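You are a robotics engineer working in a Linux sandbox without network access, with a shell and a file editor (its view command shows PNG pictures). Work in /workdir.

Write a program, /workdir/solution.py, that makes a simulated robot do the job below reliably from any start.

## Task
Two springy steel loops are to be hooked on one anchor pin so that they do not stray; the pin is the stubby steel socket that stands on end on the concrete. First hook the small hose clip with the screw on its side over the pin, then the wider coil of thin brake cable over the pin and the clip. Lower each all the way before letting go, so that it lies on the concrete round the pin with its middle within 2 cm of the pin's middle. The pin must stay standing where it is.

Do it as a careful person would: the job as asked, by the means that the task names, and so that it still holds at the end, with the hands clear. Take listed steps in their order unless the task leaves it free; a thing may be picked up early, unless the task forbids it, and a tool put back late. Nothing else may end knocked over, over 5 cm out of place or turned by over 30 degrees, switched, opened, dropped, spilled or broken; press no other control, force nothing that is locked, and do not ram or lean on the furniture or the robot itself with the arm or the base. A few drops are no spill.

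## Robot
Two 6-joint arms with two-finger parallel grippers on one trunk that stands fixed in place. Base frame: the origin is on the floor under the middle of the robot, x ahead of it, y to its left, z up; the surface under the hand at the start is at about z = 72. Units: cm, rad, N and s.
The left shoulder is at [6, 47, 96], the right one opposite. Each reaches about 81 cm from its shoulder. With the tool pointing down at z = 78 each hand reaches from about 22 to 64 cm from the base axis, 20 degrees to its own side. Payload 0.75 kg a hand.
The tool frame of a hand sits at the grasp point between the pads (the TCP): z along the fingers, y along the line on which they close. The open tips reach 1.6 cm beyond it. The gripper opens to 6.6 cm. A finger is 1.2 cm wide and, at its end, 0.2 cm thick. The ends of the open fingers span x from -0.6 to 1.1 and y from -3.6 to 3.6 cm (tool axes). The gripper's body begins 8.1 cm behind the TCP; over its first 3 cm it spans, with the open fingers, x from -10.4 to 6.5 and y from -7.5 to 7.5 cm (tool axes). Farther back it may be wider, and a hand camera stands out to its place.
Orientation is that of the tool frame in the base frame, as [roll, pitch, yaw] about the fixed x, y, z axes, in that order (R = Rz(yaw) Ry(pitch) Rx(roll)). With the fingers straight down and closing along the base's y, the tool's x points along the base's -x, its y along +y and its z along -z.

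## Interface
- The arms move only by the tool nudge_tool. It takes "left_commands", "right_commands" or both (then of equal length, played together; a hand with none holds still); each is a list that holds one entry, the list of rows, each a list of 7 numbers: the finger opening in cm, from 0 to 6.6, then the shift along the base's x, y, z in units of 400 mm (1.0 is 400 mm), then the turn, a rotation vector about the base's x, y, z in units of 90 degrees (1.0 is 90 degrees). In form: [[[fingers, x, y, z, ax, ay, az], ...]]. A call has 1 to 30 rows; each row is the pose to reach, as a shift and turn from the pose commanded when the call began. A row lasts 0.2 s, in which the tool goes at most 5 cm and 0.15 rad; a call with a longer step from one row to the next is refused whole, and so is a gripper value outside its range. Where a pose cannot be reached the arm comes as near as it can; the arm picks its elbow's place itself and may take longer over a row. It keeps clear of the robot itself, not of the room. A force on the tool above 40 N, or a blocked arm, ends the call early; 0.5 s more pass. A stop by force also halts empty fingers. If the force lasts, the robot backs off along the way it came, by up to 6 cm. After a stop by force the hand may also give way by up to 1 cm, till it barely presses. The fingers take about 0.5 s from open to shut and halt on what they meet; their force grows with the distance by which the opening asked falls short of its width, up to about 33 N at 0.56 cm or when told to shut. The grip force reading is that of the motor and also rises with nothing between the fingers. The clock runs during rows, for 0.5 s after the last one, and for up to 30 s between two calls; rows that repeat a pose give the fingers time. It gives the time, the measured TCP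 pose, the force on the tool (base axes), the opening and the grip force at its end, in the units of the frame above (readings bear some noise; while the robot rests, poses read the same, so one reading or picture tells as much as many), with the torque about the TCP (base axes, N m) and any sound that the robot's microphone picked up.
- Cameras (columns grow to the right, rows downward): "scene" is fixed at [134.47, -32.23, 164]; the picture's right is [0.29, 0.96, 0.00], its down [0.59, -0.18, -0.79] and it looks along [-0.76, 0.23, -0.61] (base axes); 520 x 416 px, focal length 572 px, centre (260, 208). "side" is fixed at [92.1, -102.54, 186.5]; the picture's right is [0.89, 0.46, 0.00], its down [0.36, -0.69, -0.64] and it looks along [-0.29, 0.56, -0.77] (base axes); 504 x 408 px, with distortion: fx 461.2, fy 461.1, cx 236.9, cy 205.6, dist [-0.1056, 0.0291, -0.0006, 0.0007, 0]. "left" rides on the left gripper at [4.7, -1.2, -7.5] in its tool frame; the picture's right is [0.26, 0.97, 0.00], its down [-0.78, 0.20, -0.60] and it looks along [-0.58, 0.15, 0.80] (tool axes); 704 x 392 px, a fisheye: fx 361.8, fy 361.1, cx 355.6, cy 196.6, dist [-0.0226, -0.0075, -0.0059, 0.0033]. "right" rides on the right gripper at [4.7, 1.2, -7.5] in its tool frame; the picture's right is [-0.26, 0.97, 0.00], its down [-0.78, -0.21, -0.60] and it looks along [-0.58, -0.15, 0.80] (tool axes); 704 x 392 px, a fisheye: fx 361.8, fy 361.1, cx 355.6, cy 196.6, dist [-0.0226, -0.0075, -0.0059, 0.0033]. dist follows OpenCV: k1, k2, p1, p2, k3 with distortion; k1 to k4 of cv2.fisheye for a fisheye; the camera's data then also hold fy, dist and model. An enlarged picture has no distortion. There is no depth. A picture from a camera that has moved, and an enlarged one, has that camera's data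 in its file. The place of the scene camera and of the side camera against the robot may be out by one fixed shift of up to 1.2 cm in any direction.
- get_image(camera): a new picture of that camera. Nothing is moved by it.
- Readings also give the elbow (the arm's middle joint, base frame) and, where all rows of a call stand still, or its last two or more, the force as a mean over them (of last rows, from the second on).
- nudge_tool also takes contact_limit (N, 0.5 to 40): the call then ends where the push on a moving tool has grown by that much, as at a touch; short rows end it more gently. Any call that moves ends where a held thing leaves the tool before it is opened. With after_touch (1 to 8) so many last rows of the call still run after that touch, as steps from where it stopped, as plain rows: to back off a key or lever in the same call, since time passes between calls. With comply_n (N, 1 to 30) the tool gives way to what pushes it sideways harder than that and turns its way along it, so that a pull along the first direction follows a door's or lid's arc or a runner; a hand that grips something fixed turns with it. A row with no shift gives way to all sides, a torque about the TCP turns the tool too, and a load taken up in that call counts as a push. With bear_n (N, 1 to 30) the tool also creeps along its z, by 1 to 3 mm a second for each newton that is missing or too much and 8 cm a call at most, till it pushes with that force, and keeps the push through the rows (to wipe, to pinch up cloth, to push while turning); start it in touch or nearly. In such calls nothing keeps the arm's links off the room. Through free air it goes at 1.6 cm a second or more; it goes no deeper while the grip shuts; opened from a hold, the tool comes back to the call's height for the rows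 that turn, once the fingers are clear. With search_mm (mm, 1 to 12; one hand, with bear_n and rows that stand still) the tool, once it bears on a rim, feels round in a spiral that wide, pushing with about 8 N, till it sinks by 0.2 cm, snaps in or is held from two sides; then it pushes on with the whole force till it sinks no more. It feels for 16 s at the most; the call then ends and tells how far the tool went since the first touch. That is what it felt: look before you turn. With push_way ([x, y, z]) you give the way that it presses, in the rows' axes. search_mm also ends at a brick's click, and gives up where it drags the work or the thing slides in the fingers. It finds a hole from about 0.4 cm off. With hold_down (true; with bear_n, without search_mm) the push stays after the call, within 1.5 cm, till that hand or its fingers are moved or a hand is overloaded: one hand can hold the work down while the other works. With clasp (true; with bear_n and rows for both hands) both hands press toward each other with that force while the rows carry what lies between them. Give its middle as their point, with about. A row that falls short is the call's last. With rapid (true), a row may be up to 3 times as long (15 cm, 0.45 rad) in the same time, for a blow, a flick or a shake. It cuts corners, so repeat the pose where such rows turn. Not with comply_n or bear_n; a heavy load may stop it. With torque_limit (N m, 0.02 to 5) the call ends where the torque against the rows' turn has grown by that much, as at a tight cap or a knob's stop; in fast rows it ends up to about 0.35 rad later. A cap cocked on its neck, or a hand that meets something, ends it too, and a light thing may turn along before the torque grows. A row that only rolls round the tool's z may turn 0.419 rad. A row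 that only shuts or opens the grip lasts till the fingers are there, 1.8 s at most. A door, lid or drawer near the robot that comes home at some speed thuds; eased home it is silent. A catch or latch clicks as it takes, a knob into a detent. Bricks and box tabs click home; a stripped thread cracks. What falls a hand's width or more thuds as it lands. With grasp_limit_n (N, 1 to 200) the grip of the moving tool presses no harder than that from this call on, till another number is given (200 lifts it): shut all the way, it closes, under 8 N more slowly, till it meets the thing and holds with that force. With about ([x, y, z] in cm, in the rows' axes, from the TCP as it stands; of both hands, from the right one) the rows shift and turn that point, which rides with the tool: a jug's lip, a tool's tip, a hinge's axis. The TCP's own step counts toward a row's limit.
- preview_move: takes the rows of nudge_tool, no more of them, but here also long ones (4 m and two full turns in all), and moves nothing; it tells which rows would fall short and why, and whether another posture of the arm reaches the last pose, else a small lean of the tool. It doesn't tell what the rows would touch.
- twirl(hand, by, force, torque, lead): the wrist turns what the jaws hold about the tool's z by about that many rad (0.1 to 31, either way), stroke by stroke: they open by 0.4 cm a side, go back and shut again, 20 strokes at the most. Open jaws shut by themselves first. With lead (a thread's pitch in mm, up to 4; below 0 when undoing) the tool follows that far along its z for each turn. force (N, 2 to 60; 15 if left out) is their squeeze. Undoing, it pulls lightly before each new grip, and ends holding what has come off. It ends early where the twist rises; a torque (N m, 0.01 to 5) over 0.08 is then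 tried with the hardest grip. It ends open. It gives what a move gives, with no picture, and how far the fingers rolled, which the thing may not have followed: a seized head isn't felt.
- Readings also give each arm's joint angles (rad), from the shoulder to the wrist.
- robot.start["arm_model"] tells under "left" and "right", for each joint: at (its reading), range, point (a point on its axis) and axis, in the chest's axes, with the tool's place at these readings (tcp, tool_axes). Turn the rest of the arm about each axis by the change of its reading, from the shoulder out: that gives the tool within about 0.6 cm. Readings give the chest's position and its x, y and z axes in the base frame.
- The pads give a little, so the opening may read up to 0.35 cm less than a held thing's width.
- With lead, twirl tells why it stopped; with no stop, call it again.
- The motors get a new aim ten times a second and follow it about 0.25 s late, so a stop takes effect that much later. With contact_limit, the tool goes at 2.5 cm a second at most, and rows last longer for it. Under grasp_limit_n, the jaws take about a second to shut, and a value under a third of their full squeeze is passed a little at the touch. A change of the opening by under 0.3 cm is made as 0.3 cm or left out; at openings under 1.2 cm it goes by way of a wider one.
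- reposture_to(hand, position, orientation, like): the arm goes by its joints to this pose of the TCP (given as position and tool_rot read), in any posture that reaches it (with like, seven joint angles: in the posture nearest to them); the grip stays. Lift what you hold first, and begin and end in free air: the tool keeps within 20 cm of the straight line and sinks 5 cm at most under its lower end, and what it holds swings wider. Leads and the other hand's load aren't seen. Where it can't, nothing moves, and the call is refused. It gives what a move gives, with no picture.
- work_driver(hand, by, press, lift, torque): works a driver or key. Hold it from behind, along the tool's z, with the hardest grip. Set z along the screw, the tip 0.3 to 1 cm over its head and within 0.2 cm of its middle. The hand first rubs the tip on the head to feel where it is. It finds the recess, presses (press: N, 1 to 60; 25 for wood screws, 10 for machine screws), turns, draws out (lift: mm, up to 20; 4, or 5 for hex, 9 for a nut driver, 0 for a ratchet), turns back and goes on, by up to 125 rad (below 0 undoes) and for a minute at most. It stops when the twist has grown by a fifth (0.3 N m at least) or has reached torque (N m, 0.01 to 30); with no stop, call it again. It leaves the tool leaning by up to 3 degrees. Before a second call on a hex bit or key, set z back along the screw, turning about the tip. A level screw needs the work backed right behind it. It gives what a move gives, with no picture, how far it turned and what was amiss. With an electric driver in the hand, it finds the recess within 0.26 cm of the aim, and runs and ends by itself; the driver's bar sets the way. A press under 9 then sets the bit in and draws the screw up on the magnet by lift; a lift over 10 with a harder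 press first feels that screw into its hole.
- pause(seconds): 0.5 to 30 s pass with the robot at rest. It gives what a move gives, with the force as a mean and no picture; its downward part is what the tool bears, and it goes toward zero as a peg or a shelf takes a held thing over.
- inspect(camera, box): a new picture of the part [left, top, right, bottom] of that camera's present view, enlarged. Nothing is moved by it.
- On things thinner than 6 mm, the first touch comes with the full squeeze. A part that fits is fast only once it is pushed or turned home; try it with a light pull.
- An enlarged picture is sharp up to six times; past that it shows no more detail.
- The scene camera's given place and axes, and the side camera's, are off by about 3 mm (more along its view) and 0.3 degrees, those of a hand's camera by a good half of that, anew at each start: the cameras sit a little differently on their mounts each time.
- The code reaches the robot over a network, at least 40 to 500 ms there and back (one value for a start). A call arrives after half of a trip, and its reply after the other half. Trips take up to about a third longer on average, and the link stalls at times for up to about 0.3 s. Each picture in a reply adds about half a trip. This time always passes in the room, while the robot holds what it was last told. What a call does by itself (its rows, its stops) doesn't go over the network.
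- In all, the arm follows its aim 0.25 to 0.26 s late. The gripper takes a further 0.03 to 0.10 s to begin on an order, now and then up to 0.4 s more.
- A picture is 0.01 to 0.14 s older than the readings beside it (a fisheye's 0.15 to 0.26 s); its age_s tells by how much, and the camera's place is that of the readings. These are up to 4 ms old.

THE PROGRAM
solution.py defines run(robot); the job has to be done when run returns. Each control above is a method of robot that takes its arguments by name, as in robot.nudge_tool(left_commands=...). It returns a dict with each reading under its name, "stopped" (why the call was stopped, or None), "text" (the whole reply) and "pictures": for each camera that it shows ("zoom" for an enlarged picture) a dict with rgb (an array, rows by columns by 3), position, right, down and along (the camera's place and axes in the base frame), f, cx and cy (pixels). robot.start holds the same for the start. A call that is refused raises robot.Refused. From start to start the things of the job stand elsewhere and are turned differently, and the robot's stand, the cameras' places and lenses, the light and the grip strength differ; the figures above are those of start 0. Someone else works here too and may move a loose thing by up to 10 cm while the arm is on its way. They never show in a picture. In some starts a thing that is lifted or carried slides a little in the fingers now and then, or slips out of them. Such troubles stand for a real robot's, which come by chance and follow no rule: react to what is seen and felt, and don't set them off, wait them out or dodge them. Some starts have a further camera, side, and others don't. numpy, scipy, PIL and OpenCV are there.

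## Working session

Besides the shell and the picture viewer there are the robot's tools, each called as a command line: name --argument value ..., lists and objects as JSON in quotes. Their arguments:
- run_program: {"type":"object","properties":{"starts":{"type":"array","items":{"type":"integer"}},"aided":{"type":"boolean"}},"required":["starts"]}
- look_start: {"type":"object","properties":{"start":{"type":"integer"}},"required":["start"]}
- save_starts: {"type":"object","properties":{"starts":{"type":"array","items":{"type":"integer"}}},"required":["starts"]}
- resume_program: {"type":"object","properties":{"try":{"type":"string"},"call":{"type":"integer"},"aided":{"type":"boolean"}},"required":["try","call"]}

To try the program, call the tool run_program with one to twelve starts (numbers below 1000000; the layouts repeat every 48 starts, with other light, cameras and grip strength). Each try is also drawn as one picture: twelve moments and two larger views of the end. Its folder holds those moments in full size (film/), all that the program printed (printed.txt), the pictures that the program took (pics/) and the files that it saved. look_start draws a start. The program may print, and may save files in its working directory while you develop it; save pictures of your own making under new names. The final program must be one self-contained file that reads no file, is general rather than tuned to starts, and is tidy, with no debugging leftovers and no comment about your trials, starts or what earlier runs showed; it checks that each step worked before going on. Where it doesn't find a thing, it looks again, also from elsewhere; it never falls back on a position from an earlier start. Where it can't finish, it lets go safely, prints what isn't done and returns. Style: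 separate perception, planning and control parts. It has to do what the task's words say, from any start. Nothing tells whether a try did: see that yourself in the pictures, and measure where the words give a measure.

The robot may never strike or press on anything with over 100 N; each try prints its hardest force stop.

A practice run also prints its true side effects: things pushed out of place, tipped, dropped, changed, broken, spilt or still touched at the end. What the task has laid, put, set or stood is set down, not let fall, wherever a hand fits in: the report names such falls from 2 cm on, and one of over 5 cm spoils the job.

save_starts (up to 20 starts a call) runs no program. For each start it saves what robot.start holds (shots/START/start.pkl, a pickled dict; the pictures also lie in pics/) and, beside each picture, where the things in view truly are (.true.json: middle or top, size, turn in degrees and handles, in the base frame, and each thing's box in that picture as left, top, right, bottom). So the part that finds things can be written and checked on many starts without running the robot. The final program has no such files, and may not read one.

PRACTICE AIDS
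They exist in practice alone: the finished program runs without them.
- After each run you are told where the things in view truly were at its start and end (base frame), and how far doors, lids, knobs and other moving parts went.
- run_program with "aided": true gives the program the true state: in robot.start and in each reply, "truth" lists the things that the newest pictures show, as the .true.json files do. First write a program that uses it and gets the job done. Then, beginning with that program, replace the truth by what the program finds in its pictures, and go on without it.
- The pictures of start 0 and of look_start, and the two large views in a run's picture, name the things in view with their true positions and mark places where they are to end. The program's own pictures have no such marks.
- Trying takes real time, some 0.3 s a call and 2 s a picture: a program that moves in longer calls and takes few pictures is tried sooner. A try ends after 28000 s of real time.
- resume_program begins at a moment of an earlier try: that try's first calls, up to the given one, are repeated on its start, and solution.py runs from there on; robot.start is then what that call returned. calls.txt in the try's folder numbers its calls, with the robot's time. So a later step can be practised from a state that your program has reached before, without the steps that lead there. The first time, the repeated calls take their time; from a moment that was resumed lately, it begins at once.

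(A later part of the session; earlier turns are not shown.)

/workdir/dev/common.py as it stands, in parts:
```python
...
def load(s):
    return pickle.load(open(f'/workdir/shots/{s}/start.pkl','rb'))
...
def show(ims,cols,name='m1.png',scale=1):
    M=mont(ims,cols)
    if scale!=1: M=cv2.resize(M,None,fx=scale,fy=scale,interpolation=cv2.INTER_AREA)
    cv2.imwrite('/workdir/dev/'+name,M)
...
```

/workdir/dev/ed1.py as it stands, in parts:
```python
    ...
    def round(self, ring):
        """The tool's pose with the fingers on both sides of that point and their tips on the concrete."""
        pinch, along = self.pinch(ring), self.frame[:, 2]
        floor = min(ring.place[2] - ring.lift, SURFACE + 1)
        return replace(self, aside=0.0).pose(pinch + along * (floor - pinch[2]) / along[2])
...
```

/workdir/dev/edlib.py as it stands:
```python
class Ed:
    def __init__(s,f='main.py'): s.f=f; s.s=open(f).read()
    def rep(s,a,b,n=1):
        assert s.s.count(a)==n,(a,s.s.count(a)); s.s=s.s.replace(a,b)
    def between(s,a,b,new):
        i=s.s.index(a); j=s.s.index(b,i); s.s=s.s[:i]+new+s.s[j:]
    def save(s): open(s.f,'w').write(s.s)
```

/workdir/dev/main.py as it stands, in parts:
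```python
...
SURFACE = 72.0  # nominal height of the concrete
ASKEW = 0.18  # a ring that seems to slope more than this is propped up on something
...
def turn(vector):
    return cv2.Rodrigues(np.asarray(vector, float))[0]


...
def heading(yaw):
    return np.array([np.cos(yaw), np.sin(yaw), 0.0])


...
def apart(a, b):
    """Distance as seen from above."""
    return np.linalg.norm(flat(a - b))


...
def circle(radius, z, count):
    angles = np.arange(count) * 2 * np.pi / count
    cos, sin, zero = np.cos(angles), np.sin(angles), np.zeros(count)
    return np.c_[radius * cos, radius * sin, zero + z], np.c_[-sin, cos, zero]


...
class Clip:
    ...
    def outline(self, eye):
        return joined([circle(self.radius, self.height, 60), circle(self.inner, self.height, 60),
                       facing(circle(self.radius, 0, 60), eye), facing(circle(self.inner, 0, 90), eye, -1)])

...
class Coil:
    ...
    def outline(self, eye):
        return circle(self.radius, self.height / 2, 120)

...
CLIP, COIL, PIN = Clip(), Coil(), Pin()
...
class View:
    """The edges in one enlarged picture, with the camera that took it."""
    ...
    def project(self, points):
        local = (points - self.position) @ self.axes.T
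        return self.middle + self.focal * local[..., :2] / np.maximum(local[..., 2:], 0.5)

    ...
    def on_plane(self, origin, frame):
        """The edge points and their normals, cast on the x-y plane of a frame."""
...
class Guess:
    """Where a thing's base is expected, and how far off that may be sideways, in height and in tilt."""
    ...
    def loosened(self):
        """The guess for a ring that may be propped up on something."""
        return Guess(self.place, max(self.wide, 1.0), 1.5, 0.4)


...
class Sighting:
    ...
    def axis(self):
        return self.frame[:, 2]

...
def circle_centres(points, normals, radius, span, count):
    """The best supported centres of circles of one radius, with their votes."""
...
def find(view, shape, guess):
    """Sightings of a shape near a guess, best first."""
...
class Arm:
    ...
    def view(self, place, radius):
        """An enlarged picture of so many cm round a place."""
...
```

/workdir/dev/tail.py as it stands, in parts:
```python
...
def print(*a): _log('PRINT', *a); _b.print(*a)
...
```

View /workdir/dev/m1.png

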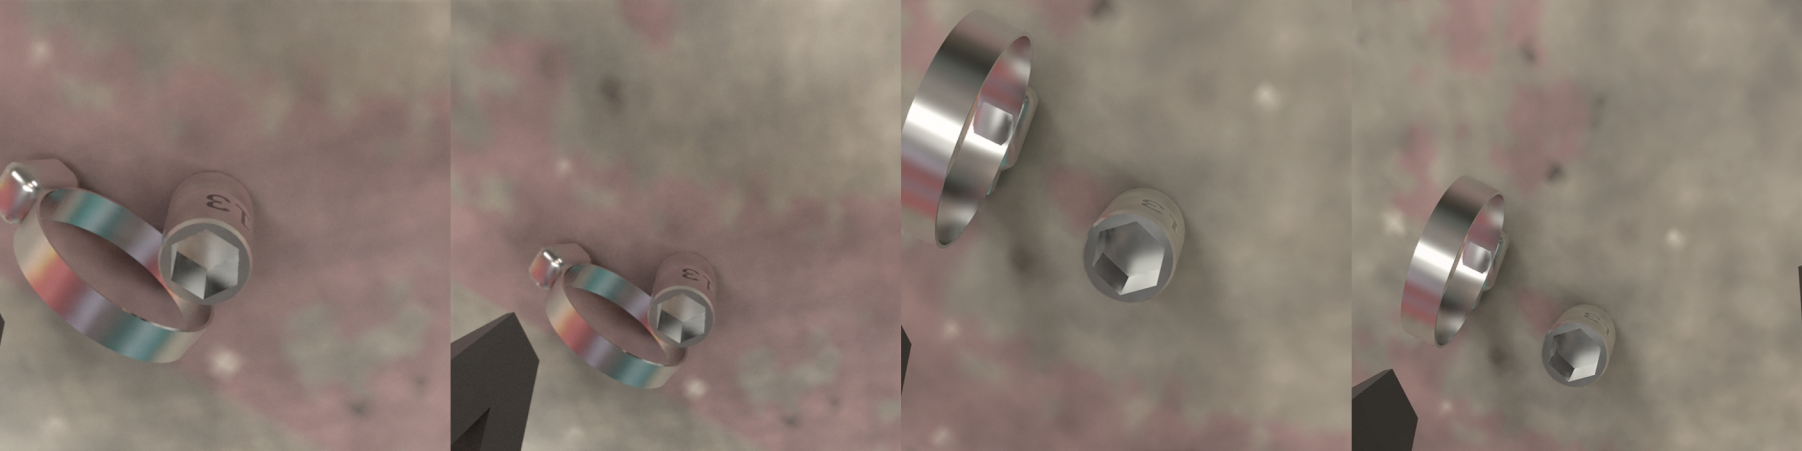

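```bash
cd /workdir/dev; cat > steep.py <<'E'
import pickle,sys,time,glob,numpy as np,cv2
import main as M
from common import show
np.set_printoptions(precision=2,suppress=True)
import os
if not os.path.exists('steep.pkl') or len(sys.argv)>1:
    D=[]
    for p in sorted(glob.glob('/workdir/runs/01[2-9]*/fits.pkl')):
        seen=set()
        for f in pickle.load(open(p,'rb')):
            t=f['truth']
            if f['shape']=='hose clip' and t and 15<t['tilt']<150 and f['guess']['wide']<3 and f['n'] not in seen and M.apart(f['guess']['place'],np.array(t['centre']))<5:
                seen.add(f['n']); f['run']=p.split('/')[3]; D.append(f)
    pickle.dump(D,open('steep.pkl','wb'))
D=pickle.load(open('steep.pkl','rb')); ims=[]
for f in D:
    v=M.View(f['pic']); g=M.Guess(**f['guess']).loosened(); t=f['truth']; t0=time.time()
    F=M.find(v,M.CLIP,g)
    if not F: print(f['run'],f['n'],'none'); continue
    s=F[0]; print(f['run'],f['n'],'tilt',t['tilt'],'->',np.degrees(np.arccos(s.axis[2])).round(),[round(float(x.merit),2) for x in F],s.place+s.axis*.44-t['centre'],'%.1fs'%(time.time()-t0))
    im=(255*(f['pic']['rgb'][...,::-1]/255.)**.7).astype(np.uint8).copy()
    for u in v.project(s.place+M.CLIP.outline((v.position-s.place)@s.frame)[0]@s.frame.T)[::2]: cv2.circle(im,(int(u[0]),int(u[1])),3,(0,255,0) if s.merit>.42 else (0,0,255),-1)
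    cv2.putText(im,'%d %.2f'%(f['n'],s.merit),(5,40),0,1.5,(0,255,255),3); ims.append(im)
show(ims,8,scale=0.32)
E
python - <<'E'
from edlib import Ed
e=Ed()
e.between("    across = np.arctan2(*(guess.place - view.position)","    return [seed[1:]",'''    across = np.arctan2(*(guess.place - view.position)[1::-1]) + np.pi / 2
    fans = [(0, 1), *shape.proppings] if guess.tilt > ASKEW else [(0, 1), (1.1 * guess.tilt, 2)]
    found = []
    for tilt, ways in fans:
        for way in range(ways):
            frame = turn(tilt * heading(across + 2 * np.pi * way / ways))
            origin = guess.place + height * frame[:, 2]
            if tilt > ASKEW:
                origin[2] = max(origin[2], SURFACE + radius * np.sin(tilt))
            if (view.position - origin) @ frame[:, 2] < 0:
                continue
            points, normals = view.on_plane(origin, frame)
            for size in (1, 0.96, 1.04, 0.92, 1.08):
                for votes, centre in circle_centres(points, normals, radius * size, 2.5 * guess.wide, 6):
                    top = view.position + (origin + frame[:, :2] @ centre - view.position) / size
                    found.append((votes, top - height * frame[:, 2], frame))
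''')
e.rep('''    openings, squeeze, held_width, release = (6.6''','''    proppings = (0.35, 6), (0.65, 10), (0.95, 14), (1.25, 18), (1.57, 30)  # tilts after a fall, and ways tried
    openings, squeeze, held_width, release = (6.6''')
e.rep('''    openings, squeeze, held_width, release = (2.4''','''    proppings = (0.2, 4), (0.4, 8)
    openings, squeeze, held_width, release = (2.4''')
e.save()
E
python steep.py 1
```

```text
012_start2 58 tilt 91 -> 41.0 [0.3] [-0.05  0.13 -0.23] 1.9s
012_start2 60 tilt 91 -> 39.0 [0.3, 0.13] [-0.13  0.19 -0.29] 1.8s
012_start2 145 tilt 91 -> 90.0 [0.52, 0.17] [ 0.52 -0.06 -0.01] 1.7s
012_start2 151 tilt 91 -> 30.0 [0.28, 0.15] [ 0.03  0.16 -0.33] 1.9s
012_start44 114 tilt 44 -> 46.0 [0.67, 0.32] [ 0.27  0.45 -0.96] 1.7s
012_start44 118 tilt 44 -> 48.0 [0.13, 0.09, 0.07] [ 1.18 -1.12 -1.57] 2.1s
012_start44 183 tilt 44 -> 46.0 [0.68, 0.34] [ 0.3   0.46 -0.96] 1.7s
012_start44 186 tilt 44 -> 45.0 [0.8] [ 0.29  0.23 -0.94] 1.9s
012_start44 189 tilt 44 -> 45.0 [0.79, 0.4] [ 0.38  0.33 -0.91] 1.9s
012_start44 198 tilt 44 -> 45.0 [0.78, 0.37] [ 0.3   0.26 -1.  ] 2.2s
012_start44 201 tilt 44 -> 45.0 [0.81, 0.26] [ 0.18  0.21 -1.01] 1.9s
012_start8 77 tilt 92 -> 28.0 [0.16] [-0.11  2.54 -1.36] 2.4s
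012_start8 79 tilt 92 -> 25.0 [0.13] [-0.02  2.69 -1.41] 2.0s
012_start8 158 tilt 92 -> 19.0 [0.11] [ 1.03 -0.12 -3.32] 2.8s
```

View /workdir/dev/m1.png

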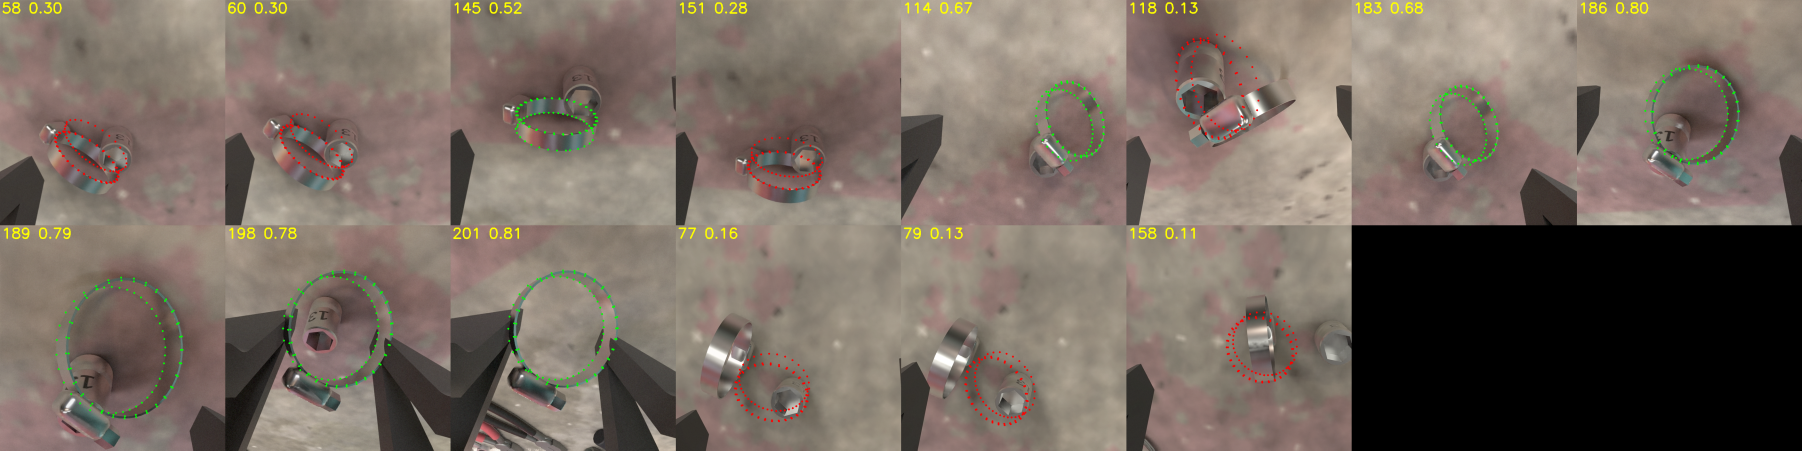

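```bash
cd /workdir; wc -l dev/main.py; sed -n 1,420p dev/main.py
```

```text
1166 dev/main.py
"""Hook a hose clip and then a coil of brake cable over a socket that stands on the concrete.

Perception fits the outlines of the three things to the edges in enlarged hand-camera pictures.
Planning picks the hand, its lean and its turn by reach and clearance. Control moves the soft arms
along straight lines and feels for the concrete. Units are cm and rad, in the base frame.
"""
from dataclasses import dataclass, replace
from itertools import product

import cv2
import numpy as np
from scipy import ndimage
from scipy.spatial.transform import Rotation

UP = np.array([0.0, 0.0, 1.0])
SURFACE = 72.0  # nominal height of the concrete
ASKEW = 0.18  # a ring that seems to slope more than this is propped up on something


class Trouble(Exception):
    """A step did not work."""


class Stopped(Trouble):
    """The robot ended a move early."""


# --------------------------------------------------------------------------------------- geometry

def turn(vector):
    return cv2.Rodrigues(np.asarray(vector, float))[0]


def turn_between(start, end):
    """The rotation vector that takes one frame to another."""
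    return Rotation.from_matrix(end @ start.T).as_rotvec()


def turn_onto(a, b):
    """The smallest rotation that takes direction a to direction b."""
    axis = np.cross(a, b)
    sine = np.linalg.norm(axis)
    return turn(axis / max(sine, 1e-12) * np.arctan2(sine, a @ b))


def unit(vectors):
    return vectors / np.linalg.norm(vectors, axis=-1, keepdims=True)


def heading(yaw):
    return np.array([np.cos(yaw), np.sin(yaw), 0.0])


def flat(vector):
    return vector * [1, 1, 0]


def on_concrete(place):
    return flat(place) + SURFACE * UP


def apart(a, b):
    """Distance as seen from above."""
    return np.linalg.norm(flat(a - b))


@dataclass
class Pose:
    position: np.ndarray
    frame: np.ndarray

    def shifted(self, shift):
        return Pose(self.position + shift, self.frame)

    def path_to(self, other, shares):
        spin = turn_between(self.frame, other.frame)
        return [Pose(self.position + share * (other.position - self.position), turn(share * spin) @ self.frame)
                for share in shares]

    def steps_to(self, other, shift, angle):
        far = np.linalg.norm(other.position - self.position)
        spin = np.linalg.norm(turn_between(self.frame, other.frame))
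        return int(np.ceil(max(1, far / shift, spin / angle)))


def read_pose(reply, side):
    return Pose(np.array(reply[f"{side}_position"]), Rotation.from_euler("xyz", reply[f"{side}_tool_rot"]).as_matrix())


# ------------------------------------------------------------------------------ perception: shapes
# An outline is a pair of arrays, points and tangents, in a frame at the middle of the thing's base.

def circle(radius, z, count):
    angles = np.arange(count) * 2 * np.pi / count
    cos, sin, zero = np.cos(angles), np.sin(angles), np.zeros(count)
    return np.c_[radius * cos, radius * sin, zero + z], np.c_[-sin, cos, zero]


def line(start, end, count):
    start, way = np.asarray(start, float), np.subtract(end, start)
    return start + np.linspace(0.15, 0.85, count)[:, None] * way, np.tile(unit(way), (count, 1))


def facing(arc, eye, side=1):
    """The part of a circle whose outer (1) or inner (-1) side the eye sees."""
    points, tangents = arc
    seen = side * ((eye - points)[:, :2] * points[:, :2]).sum(1) > 0
    return points[seen], tangents[seen]


def joined(parts):
    return tuple(np.vstack(arrays) for arrays in zip(*parts))


class Clip:
    """A thin band with a screw housing on its outside, gripped across."""
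    name = "hose clip"
    radius, inner, height = 2.1, 2.025, 0.88
    rim, strands, blur = (2.06, 0.88), 1, 0.0
    faint, sure = 0.22, 0.42  # fit that is worth a closer look; fit that is believed
    proppings = (0.35, 6), (0.65, 10), (0.95, 14), (1.25, 18), (1.57, 30)  # tilts after a fall, and ways tried
    openings, squeeze, held_width, release = (6.6, 5.7), 16, (3.4, 5.8), 1.5

    def outline(self, eye):
        return joined([circle(self.radius, self.height, 60), circle(self.inner, self.height, 60),
                       facing(circle(self.radius, 0, 60), eye), facing(circle(self.inner, 0, 90), eye, -1)])

    @staticmethod
    def screw_outlines():
        """Lengthwise and crosswise edges of a screw on the x axis, with its head at either end."""
        lengthwise = [line([2.93, -0.9, 0.5], [2.93, 0.9, 0.5], 10), line([2.5, -0.8, 1.0], [2.5, 0.8, 1.0], 6)]
        crosswise = [line([2.2, y, 0.6], [2.9, y, 0.6], 5) for y in (-1.45, -0.85, 0.85, 1.45)]
        return joined(lengthwise), joined(crosswise)

    def posts(self, screw):
        band = circle(2.06, 0, 36)[0]
        housing = np.array([[2.52, y, 0] for y in np.linspace(-1.1, 1.1, 7)]) @ turn(screw * UP).T
        return np.vstack([np.c_[band[:, :2], np.tile([0.08, 1.05], (36, 1))],
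                          np.c_[housing[:, :2], np.tile([0.42, 1.2], (7, 1))]])


class Coil:
    """A few turns of cable, gripped by its wall."""
    name = "coil of brake cable"
    radius, wall, height = 3.98, 0.6, 0.4
    rim, strands, blur = (3.98, 0.2), 2.5, 0.22
    faint, sure = 0.28, 0.5
    proppings = (0.2, 4), (0.4, 8)
    openings, squeeze, held_width, release = (2.4, 1.6), 200, (0.2, 1.3), 0.85

    def outline(self, eye):
        return circle(self.radius, self.height / 2, 120)

    def posts(self, screw):
        return np.c_[circle(self.radius, 0, 60)[0][:, :2], np.tile([self.wall / 2, 0.45], (60, 1))]


class Pin:
    """A socket on end: a cylinder with a hexagonal hole in its top."""
    name = "pin"
    radius, hexagon, height = 0.915, 0.74, 2.72
    rim, strands, blur = (0.86, 2.72), 1, 0.0
    faint, sure = 0.35, 0.5

    def outline(self, eye):
        corners = circle(self.hexagon, self.height, 6)[0]
        parts = [circle(*self.rim, 48)] + [line(corners[k - 1], corners[k], 7) for k in range(6)]
        far = np.hypot(*eye[:2])
        if far > 3 * self.radius:
            parts.append(facing(circle(self.radius, 0, 40), eye))
            for side in (-1, 1):
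                flank = self.radius * heading(np.arctan2(eye[1], eye[0]) + side * np.arccos(self.radius / far))
                parts.append(line(flank + UP, flank + self.height * UP, 8))
        return joined(parts)

    def posts(self, screw):
        return np.array([[0, 0, 0.95, 2.8]])


CLIP, COIL, PIN = Clip(), Coil(), Pin()


# ---------------------------------------------------------------------------- perception: pictures

def sharp_edges(rgb):
    """Sub-pixel places and normals of thin, sharp edges; the concrete's soft mottling gives few."""
    image = np.log(rgb.astype(np.float32) + 25)
    image = 0.7 * image + 0.3 * image.mean(2, keepdims=True)
    fine = cv2.GaussianBlur(image, (0, 0), 1.3)
    band = fine - cv2.GaussianBlur(image, (0, 0), 4.0)
    bx, by, fx, fy = (cv2.Sobel(layer, cv2.CV_32F, *way, scale=1 / 8)
                      for layer in (band, fine) for way in ((1, 0), (0, 1)))
    strength = np.sqrt(np.maximum((bx * fx + by * fy).mean(2), 0))
    cos2, sin2 = (bx * fx - by * fy).mean(2), (bx * fy + by * fx).mean(2)
    weight = strength / (np.hypot(cos2, sin2) + 1e-12)
    cos2, sin2, mean = (cv2.GaussianBlur(layer, (0, 0), 1.6) for layer in (cos2 * weight, sin2 * weight, strength))
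    aligned = np.hypot(cos2, sin2)
    noise = min(np.median(aligned), 1.8 * np.percentile(aligned, 25))
    keep = (aligned > max(2.6 * noise, 0.002)) & (aligned > 0.6 * mean)
    keep &= strength > 0.15 * cv2.dilate(strength, np.ones((9, 9)))
    keep[:4] = keep[-4:] = keep[:, :4] = keep[:, -4:] = False

    v, u = np.nonzero(keep)
    angle = np.arctan2(sin2[v, u], cos2[v, u]) / 2
    normals = np.c_[np.cos(angle), np.sin(angle)]
    before, here, after = (ndimage.map_coordinates(strength, [v + k * normals[:, 1], u + k * normals[:, 0]], order=1)
                           for k in (-1, 0, 1))
    crest = (here > before) & (here >= after)
    mask = np.zeros(strength.shape, np.uint8)
    mask[v[crest], u[crest]] = 1
    _, chain, boxes, _ = cv2.connectedComponentsWithStats(mask)
    crest &= boxes[:, 2:4].max(1)[chain[v, u]] >= 7
    shift = 0.5 * (before - after)[crest] / (before + after - 2 * here)[crest]
    return np.c_[u, v][crest] + shift[:, None] * normals[crest], normals[crest]


class View:
    """The edges in one enlarged picture, with the camera that took it."""

    def __init__(self, picture):
        self.position = np.array(picture["position"], float)
        self.axes = Rotation.from_matrix([picture["right"], picture["down"], picture["along"]]).as_matrix()
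        self.focal, self.middle = picture["f"], np.array([picture["cx"], picture["cy"]]) - 0.5
        self.points, self.normals = sharp_edges(picture["rgb"])
        index = np.zeros(picture["rgb"].shape[:2], np.float32)
        columns, rows = np.round(self.points).astype(int).T
        index[rows, columns] = np.arange(len(self.points)) + 1
        self.index = np.where(index > 0, index, cv2.dilate(index, np.ones((1, 2)))).astype(int) - 1

    def project(self, points):
        local = (points - self.position) @ self.axes.T
        return self.middle + self.focal * local[..., :2] / np.maximum(local[..., 2:], 0.5)

    def scale(self, place):
        """Pixels per cm at a place."""
        return self.focal / max((place - self.position) @ self.axes[2], 2.0)

    def on_plane(self, origin, frame):
        """The edge points and their normals, cast on the x-y plane of a frame."""
        eye = (self.position - origin) @ frame
        rays = [np.c_[(pixels - self.middle) / self.focal, np.ones(len(pixels))] @ self.axes @ frame
                for pixels in (self.points, self.points + self.normals[:, ::-1] * [0.5, -0.5])]
        down = unit(rays[0])[:, 2] < -0.2
        points, ahead = (eye[:2] - eye[2] * ray[down, :2] / ray[down, 2:] for ray in rays)
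        return points, unit(ahead - points)[:, ::-1] * [1, -1]

    def match(self, points, tangents, width):
        """For each outline point: its normal in the picture, and the gaps to and pulls of like edges."""
        pixels = self.project(points)
        normals = unit(self.project(points + 0.01 * tangents) - pixels + 1e-9)[:, ::-1] * [1, -1]
        steps = np.arange(-2.5 * width, 2.5 * width + 0.1, 0.7)
        at = np.round(pixels[:, None] + steps[:, None] * normals[:, None]).astype(int)
        rows, columns = self.index.shape
        hit = self.index[at[..., 1].clip(0, rows - 1), at[..., 0].clip(0, columns - 1)]
        gaps = np.einsum("ijk,ik->ij", self.points[hit] - pixels[:, None], normals)
        alike = (hit >= 0) & (np.abs(np.einsum("ijk,ik->ij", self.normals[hit], normals)) > 0.95)
        for k in (1, 2):
            alike[:, k:] &= ~(alike[:, :-k] & (np.abs(gaps[:, k:] - gaps[:, :-k]) < 1))
        return normals, gaps, alike * np.exp(-0.5 * (gaps / width) ** 2)


# ----------------------------------------------------------------------------- perception: fitting

@dataclass
class Guess:
    """Where a thing's base is expected, and how far off that may be sideways, in height and in tilt."""
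    place: np.ndarray
    wide: float
    high: float
    tilt: float = 0.07

    def loosened(self):
        """The guess for a ring that may be propped up on something."""
        return Guess(self.place, max(self.wide, 1.0), 1.5, 0.4)


@dataclass
class Sighting:
    shape: object
    place: np.ndarray
    frame: np.ndarray
    merit: float = 0.0  # share of the outline that is seen, less a toll for lying far from the guess
    screw: float = 0.0  # direction of the clip's screw

    @property
    def axis(self):
        return self.frame[:, 2]

    @property
    def top(self):
        return self.place + self.shape.rim[1] * self.axis

    @property
    def slope(self):
        return np.hypot(*self.axis[:2])

    @property
    def lift(self):
        """How far the middle of a ring that is propped up lies above its lowest point."""
        return self.shape.radius * self.slope if self.slope > ASKEW else 0.0

    def posts(self):
        """The thing as upright posts: rows of x, y, radius and height."""
        return self.shape.posts(self.screw) + [*self.place[:2], 0, 0]


def circle_centres(points, normals, radius, span, count):
    """The best supported centres of circles of one radius, with their votes."""
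    cell = 0.06 * radius
    size = 2 * int(span / cell) + 3
    votes = np.zeros((size, size, 16), np.float32)
    for way in (normals, -normals):
        at = np.round((points + radius * way) / cell).astype(int) + size // 2
        sector = (np.arctan2(way[:, 1], way[:, 0]) * 8 / np.pi + 16).astype(int) % 16
        inside = ((at >= 0) & (at < size)).all(1)
        votes[at[inside, 0], at[inside, 1], sector[inside]] = 1
    tally = np.minimum(cv2.GaussianBlur(votes, (0, 0), 0.8), 0.35).sum(2)
    tally -= 0.5 * cv2.GaussianBlur(tally, (0, 0), 4)
    peaks = np.argwhere((tally == cv2.dilate(tally, np.ones((5, 5)))) & (tally > 0.5))
    values = tally[tuple(peaks.T)]
    return [(values[k], (peaks[k] - size // 2) * cell) for k in np.argsort(-values)[:count]]


def seeds(view, shape, guess):
    """Rough poses at which the edges suggest the shape's top rim, best first."""
    radius, height = shape.rim
    across = np.arctan2(*(guess.place - view.position)[1::-1]) + np.pi / 2
    fans = [(0, 1), *shape.proppings] if guess.tilt > ASKEW else [(0, 1), (1.1 * guess.tilt, 2)]
    found = []
    for tilt, ways in fans:
        for way in range(ways):
            frame = turn(tilt * heading(across + 2 * np.pi * way / ways))
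            origin = guess.place + height * frame[:, 2]
            if tilt > ASKEW:
                origin[2] = max(origin[2], SURFACE + radius * np.sin(tilt))
            if (view.position - origin) @ frame[:, 2] < 0:
                continue
            points, normals = view.on_plane(origin, frame)
            for size in (1, 0.96, 1.04, 0.92, 1.08):
                for votes, centre in circle_centres(points, normals, radius * size, 2.5 * guess.wide, 6):
                    top = view.position + (origin + frame[:, :2] @ centre - view.position) / size
                    found.append((votes, top - height * frame[:, 2], frame))
    return [seed[1:] for seed in sorted(found, key=lambda seed: -seed[0])]


def refine(view, shape, place, frame, guess, tolerances):
    """Pull the outline onto the edges, once for each tolerance (a share of the shape's radius)."""
    scale = view.scale(place)
    stiffness = np.array([guess.wide, guess.wide, guess.high, guess.tilt, guess.tilt, 1.0]) ** -2.0

    def strain():
        return np.r_[place - guess.place, -frame[1, 2], frame[0, 2], 0]

    def outline():
        return [part @ frame.T for part in shape.outline((view.position - place) @ frame)]

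    for tolerance in tolerances:
        width = max(tolerance * shape.radius * scale, shape.blur * scale, 1.0)
        arms, tangents = outline()
        normals, gaps, pulls = view.match(place + arms, tangents, width)
        total = pulls.sum(1)
        gap = (pulls * gaps).sum(1) / (total + 1e-9)
        weight = total / (total + 0.35 * shape.strands) / (2 * width) ** 2
        local = (place + arms - view.position) @ view.axes.T
        depth = np.maximum(local[:, 2:], 0.5)
        slope = np.c_[normals, -(normals * local[:, :2] / depth).sum(1)] * view.focal / depth @ view.axes
        rows = np.c_[slope, np.cross(arms, slope)]
        step = np.linalg.solve(rows.T @ (weight[:, None] * rows) + np.diag(stiffness),
                               1.4 * rows.T @ (weight * gap) - stiffness * strain())
        place, frame = place + step[:3], turn(step[3:]) @ frame

    arms, tangents = outline()
    pulls = view.match(place + arms, tangents, max(shape.blur * scale, 0.012 * scale, 1.0))[2]
    seen = np.minimum(pulls.sum(1) / shape.strands, 1) if shape.strands > 1 else pulls.max(1)
    return Sighting(shape, place, frame, seen.mean() - 0.008 * stiffness @ strain() ** 2)


def best_apart(view, sightings, pixels):
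    """The three best sightings that lie so many pixels from each other."""
    kept = []
    for sighting in sorted(sightings, key=lambda s: -s.merit):
        if all(np.linalg.norm(view.project(sighting.top) - view.project(k.top)) > pixels for k in kept):
            kept.append(sighting)
    return kept[:3]


def find(view, shape, guess):
    """Sightings of a shape near a guess, best first."""
    if len(view.points) < 10:
        return []
    chance = np.random.default_rng(0)
    rough = [refine(view, shape, place, frame @ turn(UP * chance.uniform(0, 7)), guess, (0.05, 0.035, 0.02))
             for place, frame in seeds(view, shape, guess)[:40]]
    found = []
    for best in best_apart(view, rough, 6):
        promising = all(best.merit > 0.6 * other.merit for other in found)
        for shake in range(24 if promising else 3):
            top = best.top + (best.top - view.position) * chance.normal(0, 0.012)
            top += chance.normal(0, 0.02 * shape.radius, 3)
            frame = turn(chance.normal(0, [0.05, 0.05, 0])) @ best.frame @ turn(UP * chance.uniform(0, 7) * (shake % 2))
            other = refine(view, shape, top - shape.rim[1] * frame[:, 2], frame, guess, (0.03, 0.015, 0, 0))
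            best = max(best, other, key=lambda s: s.merit)
        found.append(refine(view, shape, best.place, best.frame, guess, (0, 0, 0, 0)))
    return best_apart(view, found, 30)


def screw_direction(view, clip):
    """The direction from the clip's middle in which its screw's edges are seen best."""
    width = max(1.0, 0.06 * view.scale(clip.place))
    outlines = CLIP.screw_outlines()

    def support(angle):
        frame = turn_onto(UP, clip.axis) @ turn(angle * UP)
        return np.prod([view.match(clip.place + points @ frame.T, tangents @ frame.T, width)[2].max(1).mean() + 0.02
                        for points, tangents in outlines])

    return max(np.radians(np.arange(0, 360, 2)), key=support)


def recognise(view, shape, guess):
```

```bash
cd /workdir; sed -n 420,800p dev/main.py
```

```text
def recognise(view, shape, guess):
    """The sighting of a shape near a guess, or None where none is good enough to act on."""
    found = find(view, shape, guess)
    if not found or found[0].merit < shape.sure:
        return None
    return replace(found[0], screw=screw_direction(view, found[0])) if shape is CLIP else found[0]


def recognise_fallen(view, shape, guess):
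    """The same for a ring that may have come to rest on something."""
    loose = recognise(view, shape, guess.loosened())
    return loose if loose and loose.lift else recognise(view, shape, guess) or loose


# --------------------------------------------------------------------------------------- planning

TIP = np.array([0.3, 0.0, 1.6])  # midway between the fingertips, in the tool frame
TIP_HALF_WIDTH = 0.55
LEANS = np.radians(np.arange(0, 43, 3.5))
SWINGS = np.radians(np.arange(-96, 97, 8))
HANDOVER_COST = 3.0


class Chain:
    """Kinematics and reach of one arm."""
    JOINTS = [0, 1, 3, 4, 5, 6]

    def __init__(self, start, side):
        model = start["arm_model"][side]
        chest = Pose(np.array(start["chest position"]), Rotation.from_matrix(start["chest axes"]).as_matrix().T)
        self.readings = np.array(model["at"])[self.JOINTS]
        self.points = chest.position + np.array(model["point"])[self.JOINTS] @ chest.frame.T
        self.axes = unit(np.array(model["axis"])[self.JOINTS] @ chest.frame.T)
        self.tool = Pose(chest.position + chest.frame @ model["tcp"],
                         chest.frame @ Rotation.from_matrix(model["tool_axes"]).as_matrix().T)
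        self.shoulder, elbow, wrist = self.points[[1, 2, 4]]
        self.span = np.linalg.norm(elbow - self.shoulder) + np.linalg.norm(wrist - elbow)
        self.hand_length = np.linalg.norm(self.tool.position - wrist)
        hand = read_pose(start, side)
        self.camera = (start["pictures"][side]["position"] - hand.position) @ hand.frame  # in the tool frame
        self.shunned = []  # poses at which a step has failed
        self.least_rise = np.arcsin(unit(elbow - self.shoulder)[2]) + model["at"][1] - model["range"][1][1]

    def forward(self, joints):
        """The tool's pose and the Jacobian."""
        rotation, shift, axes, points = np.eye(3), np.zeros(3), [], []
        for axis, point, angle in zip(self.axes, self.points, joints - self.readings):
            axes.append(rotation @ axis)
            points.append(rotation @ point + shift)
            rotation = rotation @ turn(axis * angle)
            shift = points[-1] - rotation @ point
        position = rotation @ self.tool.position + shift
        jacobian = np.vstack([np.cross(axes, position - np.array(points)).T, np.transpose(axes)])
        return Pose(position, rotation @ self.tool.frame), jacobian

    def inverse(self, pose, joints):
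        for _ in range(30):
            now, jacobian = self.forward(joints)
            step = np.linalg.solve(jacobian, np.r_[pose.position - now.position, turn_between(now.frame, pose.frame)])
            joints = joints + step * 0.2 / max(np.abs(step).max(), 0.2)
            joints[2] = max(joints[2], 0.25)
            if np.abs(step).max() < 1e-5:
                break
        return joints

    def bearing(self, place):
        return np.arctan2(*(place - self.shoulder)[1::-1])

    def strain(self, pose, margin):
        """A cost that grows as the arm or its wrist comes near straight; infinite beyond its reach."""
        reach = pose.position - self.hand_length * pose.frame[:, 2] - self.shoulder
        far = np.linalg.norm(reach)
        spare = self.span * np.cos(max(self.least_rise - np.arcsin(reach[2] / far), 0.2)) - far
        if spare < margin:
            return np.inf
        forearm = turn(unit(np.cross(UP, reach)) * np.arccos(far / self.span)) @ reach / far
        bend = np.arccos(np.clip(forearm @ pose.frame[:, 2], -1, 1))
        if not 0.3 + 0.1 * margin < bend < 2.0:
            return np.inf
        return 2 * np.exp((margin - spare) / 1.5) + np.exp((0.6 - bend) / 0.12)

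    def dislike(self, pose):
        """A cost for coming back to where a step has failed, with the fingers turned the same way."""
        return sum(6 * np.exp(-(apart(pose.position, bad.position) / 4) ** 2
                              - 8 * (1 - pose.frame[:, 1] @ bad.frame[:, 1])) for bad in self.shunned)


@dataclass
class Stance:
    """How a hand stands at a ring that lies on the concrete."""
    yaw: float  # the direction that the camera faces and the fingers lean toward
    lean: float
    aside: float  # the ring's middle along the tool's y
    offset: np.ndarray  # the ring's middle from the place aimed at
    cost: float
    opening: float = 6.6

    @property
    def frame(self):
        return hand_frame(self.yaw, self.lean)

    def pose(self, place):
        """The tool's pose with its fingertips on the concrete."""
        frame = self.frame
        corner = TIP_HALF_WIDTH * np.sin(self.lean) * UP
        return Pose(place + self.offset + corner - frame @ (TIP + [0, self.aside, 0]), frame)

    def pinch(self, ring):
        """The point of a ring that comes between the fingers."""
        axis = ring.axis if ring.lift else UP
        return ring.place - self.aside * unit(np.cross(np.cross(axis, self.frame[:, 1]), axis))

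    def gripping(self, ring):
        """The tool's pose with the fingers on both sides of that point and their tips on the concrete."""
        pinch, along = self.pinch(ring), self.frame[:, 2]
        floor = min(ring.place[2] - ring.lift, SURFACE + 1)
        return replace(self, aside=0.0).pose(pinch + along * (floor - pinch[2]) / along[2])


@dataclass
class Plan:
    side: str
    ring: Sighting
    pick: Stance
    goal: np.ndarray
    drop: Stance
    on_pin: bool

    @property
    def cost(self):
        return self.pick.cost + self.drop.cost + lean_cost(self.pick.lean)


def lean_cost(lean):
    return (lean / 0.4) ** 2 + (lean / 0.65) ** 8


def hand_frame(yaw, lean):
    return turn([0, 0, yaw]) @ turn([0, -lean, 0]) @ np.diag([-1.0, 1, -1])


def hand_outline(opening):
    """Points on the wedge-shaped fingers and on the camera, in the tool frame."""
    fingers = [TIP + [across * (TIP_HALF_WIDTH + 0.33 * rise), side * (opening / 2 + thickness), -rise]
               for rise, across, side in product((0, 0.6, 1.2, 2, 3), (-1, 0, 1), (-1, 1))
               for thickness in (0.1 * rise, 0.15 + 0.44 * rise)]
    return np.array(fingers + list(product((4.3, 6.5), (-2.4, -0.8, 0.8, 2.4), (-7.3,))))


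def clearance(points, posts):
    """The least gap between points and posts that stand on the concrete."""
    beside = np.linalg.norm(points[:, None, :2] - posts[:, :2], axis=2) - posts[:, 2]
    return np.maximum(beside, points[:, 2:] - SURFACE - posts[:, 3]).min(initial=np.inf)


def posts_gap(first, second):
    beside = np.linalg.norm(first[:, None, :2] - second[:, :2], axis=2)
    return (beside - first[:, 2:3] - second[:, 2]).min(initial=np.inf)


def crowding(gap):
    return 12 * np.exp(-gap / 0.35)


def posts_near(things, place):
    return np.vstack([np.empty((0, 4))] + [thing.posts() for thing in things if apart(thing.place, place) < 18])


def across_clip(clip, yaw):
    """Where the clip's middle lies between fingers that are centred on it, and its width with the screw."""
    posts = CLIP.posts(clip.screw - yaw)
    posts = posts[np.abs(posts[:, 0]) < 1.2 + posts[:, 2]]
    low, high = (posts[:, 1] - posts[:, 2]).min(), (posts[:, 1] + posts[:, 2]).max()
    return -(low + high) / 2, high - low


def stances(chain, place, lean, aside):
    """The reachable stances at a place, costed by the arm's strain."""
    for swing in SWINGS:
        stance = Stance(chain.bearing(place) + swing, lean, aside, np.zeros(3), 0.0)
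        pose = stance.pose(place)
        stance.cost = chain.strain(pose, 0.8) + chain.dislike(pose) + 0.3 * swing ** 2
        if np.isfinite(stance.cost):
            yield stance


def hand_crowding(pose, outline, posts):
    return crowding(clearance(pose.position + outline @ pose.frame.T, posts))


def best_pick(chain, ring, others, lean, aside):
    posts, options = posts_near(others, ring.place), []
    outlines = {opening: hand_outline(opening) for opening in ring.shape.openings}
    for stance in stances(chain, on_concrete(ring.place), lean, aside):
        if ring.shape is CLIP:
            stance.aside, width = across_clip(ring, stance.yaw)
            stance.cost += 3 * min(width - 2 * CLIP.radius, 0.7)
        else:
            width = COIL.wall
            stance.cost += 0.8 * (aside * chain.camera[1] > 0)  # on the camera's side a finger hides more of it
            stance.cost += 3 * (stance.pinch(ring)[2] - SURFACE)
        for opening, outline in outlines.items():
            toll = crowding((opening - width) / 2) + hand_crowding(stance.gripping(ring), outline, posts)
            options.append(replace(stance, opening=opening, cost=stance.cost + toll))
    return min(options, key=lambda stance: stance.cost, default=None)


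def best_drop(chain, shape, goal, others, lean, aside):
    """The coil may go a little off the goal, to leave room for the clip's screw and for the inner finger."""
    posts, outline = posts_near(others, goal), hand_outline(1.4 if shape is COIL else 6.6)
    shifts, tolls = [np.zeros(3)], [0.0]
    if shape is COIL and any(apart(thing.place, goal) < shape.radius for thing in others):
        shifts = [np.array([x, y, 0]) for x, y in product(np.linspace(-1.2, 1.2, 9), repeat=2) if np.hypot(x, y) < 1.15]
        tolls = [crowding(posts_gap(COIL.posts(0) + [*(goal + shift)[:2], 0, 0], posts)) + (shift @ shift) ** 2
                 for shift in shifts]
    options = [replace(stance, offset=shifts[k], cost=stance.cost + tolls[k])
               for stance in stances(chain, goal, lean, aside) for k in np.argsort(tolls)[:12]]
    for stance in options:
        stance.cost += hand_crowding(stance.pose(goal), outline, posts)
    return min(options, key=lambda stance: stance.cost, default=None)


def best_carry(chains, ring, goal, others, on_pin):
    """The cheapest way for one hand to take a ring to a goal; it keeps its lean, so the ring stays level."""
    best = None
    asides = (-COIL.radius, COIL.radius) if ring.shape is COIL else (0.0,)
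    for lean, side, aside in product(LEANS, chains, asides):
        if best and lean_cost(lean) > best.cost:
            break
        pick = best_pick(chains[side], ring, others, lean, aside)
        drop = pick and best_drop(chains[side], ring.shape, goal, others, lean, aside)
        if drop:
            plan = Plan(side, ring, pick, goal, drop, on_pin)
            best = plan if best is None or plan.cost < best.cost else best
    return best


def free_spot(chains, ring, others):
    """A place with room for a ring that both hands reach well."""
    posts = np.vstack([thing.posts() for thing in others])

    def awkwardness(spot):
        room = clearance(spot[None], posts) - ring.shape.radius
        return max(apart(spot, chain.shoulder) for chain in chains.values()) + 3 * max(0, 5.5 - room)

    return min((np.array([x, y, SURFACE]) for x, y in product(range(36, 50), range(-12, 13))), key=awkwardness)


def plan_transfer(chains, ring, pin, others):
    """Straight onto the pin, or first to a free spot: to lay the ring flat, or for the other hand to take it."""
    direct = best_carry(chains, ring, pin.place, others, True)
    if direct and direct.cost < 2 * HANDOVER_COST and not ring.lift:
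        return direct
    spot = free_spot(chains, ring, others)
    first = best_carry(chains, ring, spot, others, False)
    second = best_carry(chains, replace(ring, place=spot, frame=np.eye(3)), pin.place, others, True)
    if first and second and (ring.lift or not direct or first.cost + second.cost + HANDOVER_COST < direct.cost):
        return first
    if not direct:
        raise Trouble(f"no hand can take the {ring.shape.name} to the pin")
    return direct


def peeks(chain, held, over, top):
    """Poses near the one over the pin, best first, from which the held ring hides little of the pin's top."""
    eye = (chain.camera - held.place) @ held.frame
    posts = held.shape.posts(held.screw)
    heights = np.linspace(0, 1.2, 16)

    def cost(pose):
        gaps = []
        for point in top + circle(1.0, 0, 10)[0]:
            ray = ((point - pose.position) @ pose.frame - held.place) @ held.frame - eye
            gaps.append(clearance(eye + np.outer((heights - eye[2]) / ray[2], ray) + SURFACE * UP, posts))
        hidden = np.exp(-np.maximum(gaps, 0.1) / 0.3).mean()
        return hidden + 0.03 * apart(pose.position, over.position) + 0.02 * chain.strain(pose, 0.0)

    side = over.frame[:, 1]
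    options = [over.shifted(ahead * np.cross(side, UP) + across * side)
               for ahead, across in product(np.arange(-4, 2.6, 0.5), (-1.2, -0.6, 0, 0.6, 1.2))]
    chosen = []
    for toll, pose in sorted(((cost(pose), pose) for pose in options), key=lambda pair: pair[0]):
        if np.isfinite(toll) and all(apart(pose.position, other.position) > 1.1 for other in chosen):
            chosen.append(pose)
    return chosen[:6]


def viewpoint(chain, place, distance, swing):
    """A pose from which the hand's camera sees a place clear of the fingers, as steeply as it can."""
    sight = chain.camera + distance * unit(np.array([-0.41, -chain.camera[1] / 9, 0.91]))
    for lean in np.radians(np.arange(-15, 45, 5)):
        frame = hand_frame(chain.bearing(place) + swing, lean)
        pose = Pose(place - frame @ sight, frame)
        if np.isfinite(chain.strain(pose, 1.5)):
            return pose
    return None


def search_spots(shift):
    """Middles of overlapping pictures that cover the concrete within reach."""
    rows = ((36, (25, 8, -8, -25)), (49, (33, 16, 0, -16, -33)), (61, (25, 8, -8, -25)))
    return [np.array([x, y + shift, SURFACE]) for x, ys in rows for y in ys]


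def lies_round(ring, pin, others):
    """Whether a ring lies round the pin, near its middle and not on top of anything."""
    gap = posts_gap(ring.posts(), posts_near([thing for thing in others if thing.shape is not PIN], pin.place))
    level = ring.axis @ pin.axis > np.cos(0.15)
    return level and apart(ring.place, pin.place) < min(1.7, ring.shape.radius - 0.8) and gap > 0


# ---------------------------------------------------------------------------------------- control

class Arm:
    """One arm with its hand and camera. Each joint's aim leads it by its sag and its friction."""

    def __init__(self, robot, side):
        self.robot, self.side = robot, side
        self.chain = Chain(robot.start, side)
        self.read(robot.start)
        self.opening, self.bias = 6.6, np.zeros(6)
        self.aim, self.adrift = self.ease(), True  # adrift: the aim is only reckoned from the joints
        self.lens = robot.start["pictures"][side]
        self.camera_axes = np.array([self.lens[axis] for axis in ("right", "down", "along")]) @ self.pose.frame

    def read(self, reply):
        self.pose = read_pose(reply, self.side)
        self.joints = np.array(reply[f"{self.side}_joint angles"])
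        self.width = reply[f"{self.side}_width"]

    def view(self, place, radius):
        """An enlarged picture of so many cm round a place."""
        ray = self.camera_axes @ ((place - self.pose.position) @ self.pose.frame - self.chain.camera)
        angle = np.arccos(unit(ray)[2])
        size = np.array(self.lens["rgb"].shape[1::-1])
        pixel = [self.lens["cx"], self.lens["cy"]] + self.lens["f"] * angle * unit(ray[:2] + 1e-9)
        pixel = np.clip(pixel, 30, size - 30)
        half = np.minimum(max(59, self.lens["f"] * radius / np.linalg.norm(ray)), np.minimum(pixel, size - pixel))
        box = [int(edge) for edge in (*(pixel - half), *(pixel + half))]
        return View(self.robot.inspect(camera=self.side, box=box)["pictures"]["zoom"])

    def send(self, poses, **options):
        for first in range(0, len(poses), 30):
            part = poses[first:first + 30]
            rows = [[self.opening, *((pose.position - self.aim.position) / 40).tolist(),
                     *(turn_between(self.aim.frame, pose.frame) / (np.pi / 2)).tolist()] for pose in part]
            try:
                reply = self.robot.nudge_tool(**{f"{self.side}_commands": [rows]}, **options)
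            except self.robot.Refused as refusal:
                raise Trouble(f"a move was refused: {refusal}") from refusal
            self.read(reply)
            self.aim = part[-1]
            if reply["stopped"]:
                self.aim, self.adrift = self.ease(), True
                raise Stopped(reply["stopped"])

    def slack(self, pose):
        """How far each joint's aim lies from the joint on average, and its friction band round that."""
        lever = apart(pose.position, self.chain.shoulder) / 50
        return (self.bias + [0, -0.02 * lever, 0, 0, 0, 0],
                np.array([0.003, 0.009 + 0.011 * lever, 0.008, 0.002, 0.005, 0.003]))

    def angles(self):
        return self.chain.inverse(self.pose, self.joints[Chain.JOINTS])

    def lag(self):
        """How far the joints' aims lie from the joints."""
        return self.chain.inverse(self.aim, self.angles()) - self.angles()

    def ease(self):
        """The aim at which the hand stays where it is and presses on nothing."""
        return self.chain.forward(self.angles() + self.slack(self.pose)[0])[0]

    def move(self, goal, step=2.0, learn=True):
        """Go straight to a pose, so many cm a row."""
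        joints, (mean, band) = self.angles(), self.slack(self.pose)
        way, marks, driven = np.clip((self.lag() - mean) / band, -1, 1), joints, np.zeros(6, bool)
        shares = np.linspace(0, 1, self.pose.steps_to(goal, step, 0.06 * step) + 1)[1:]
        aims = [self.aim]
        for pose in self.pose.path_to(goal, (shares + np.sin(shares * np.pi / 2)) / 2):
            joints = self.chain.inverse(pose, joints)
```

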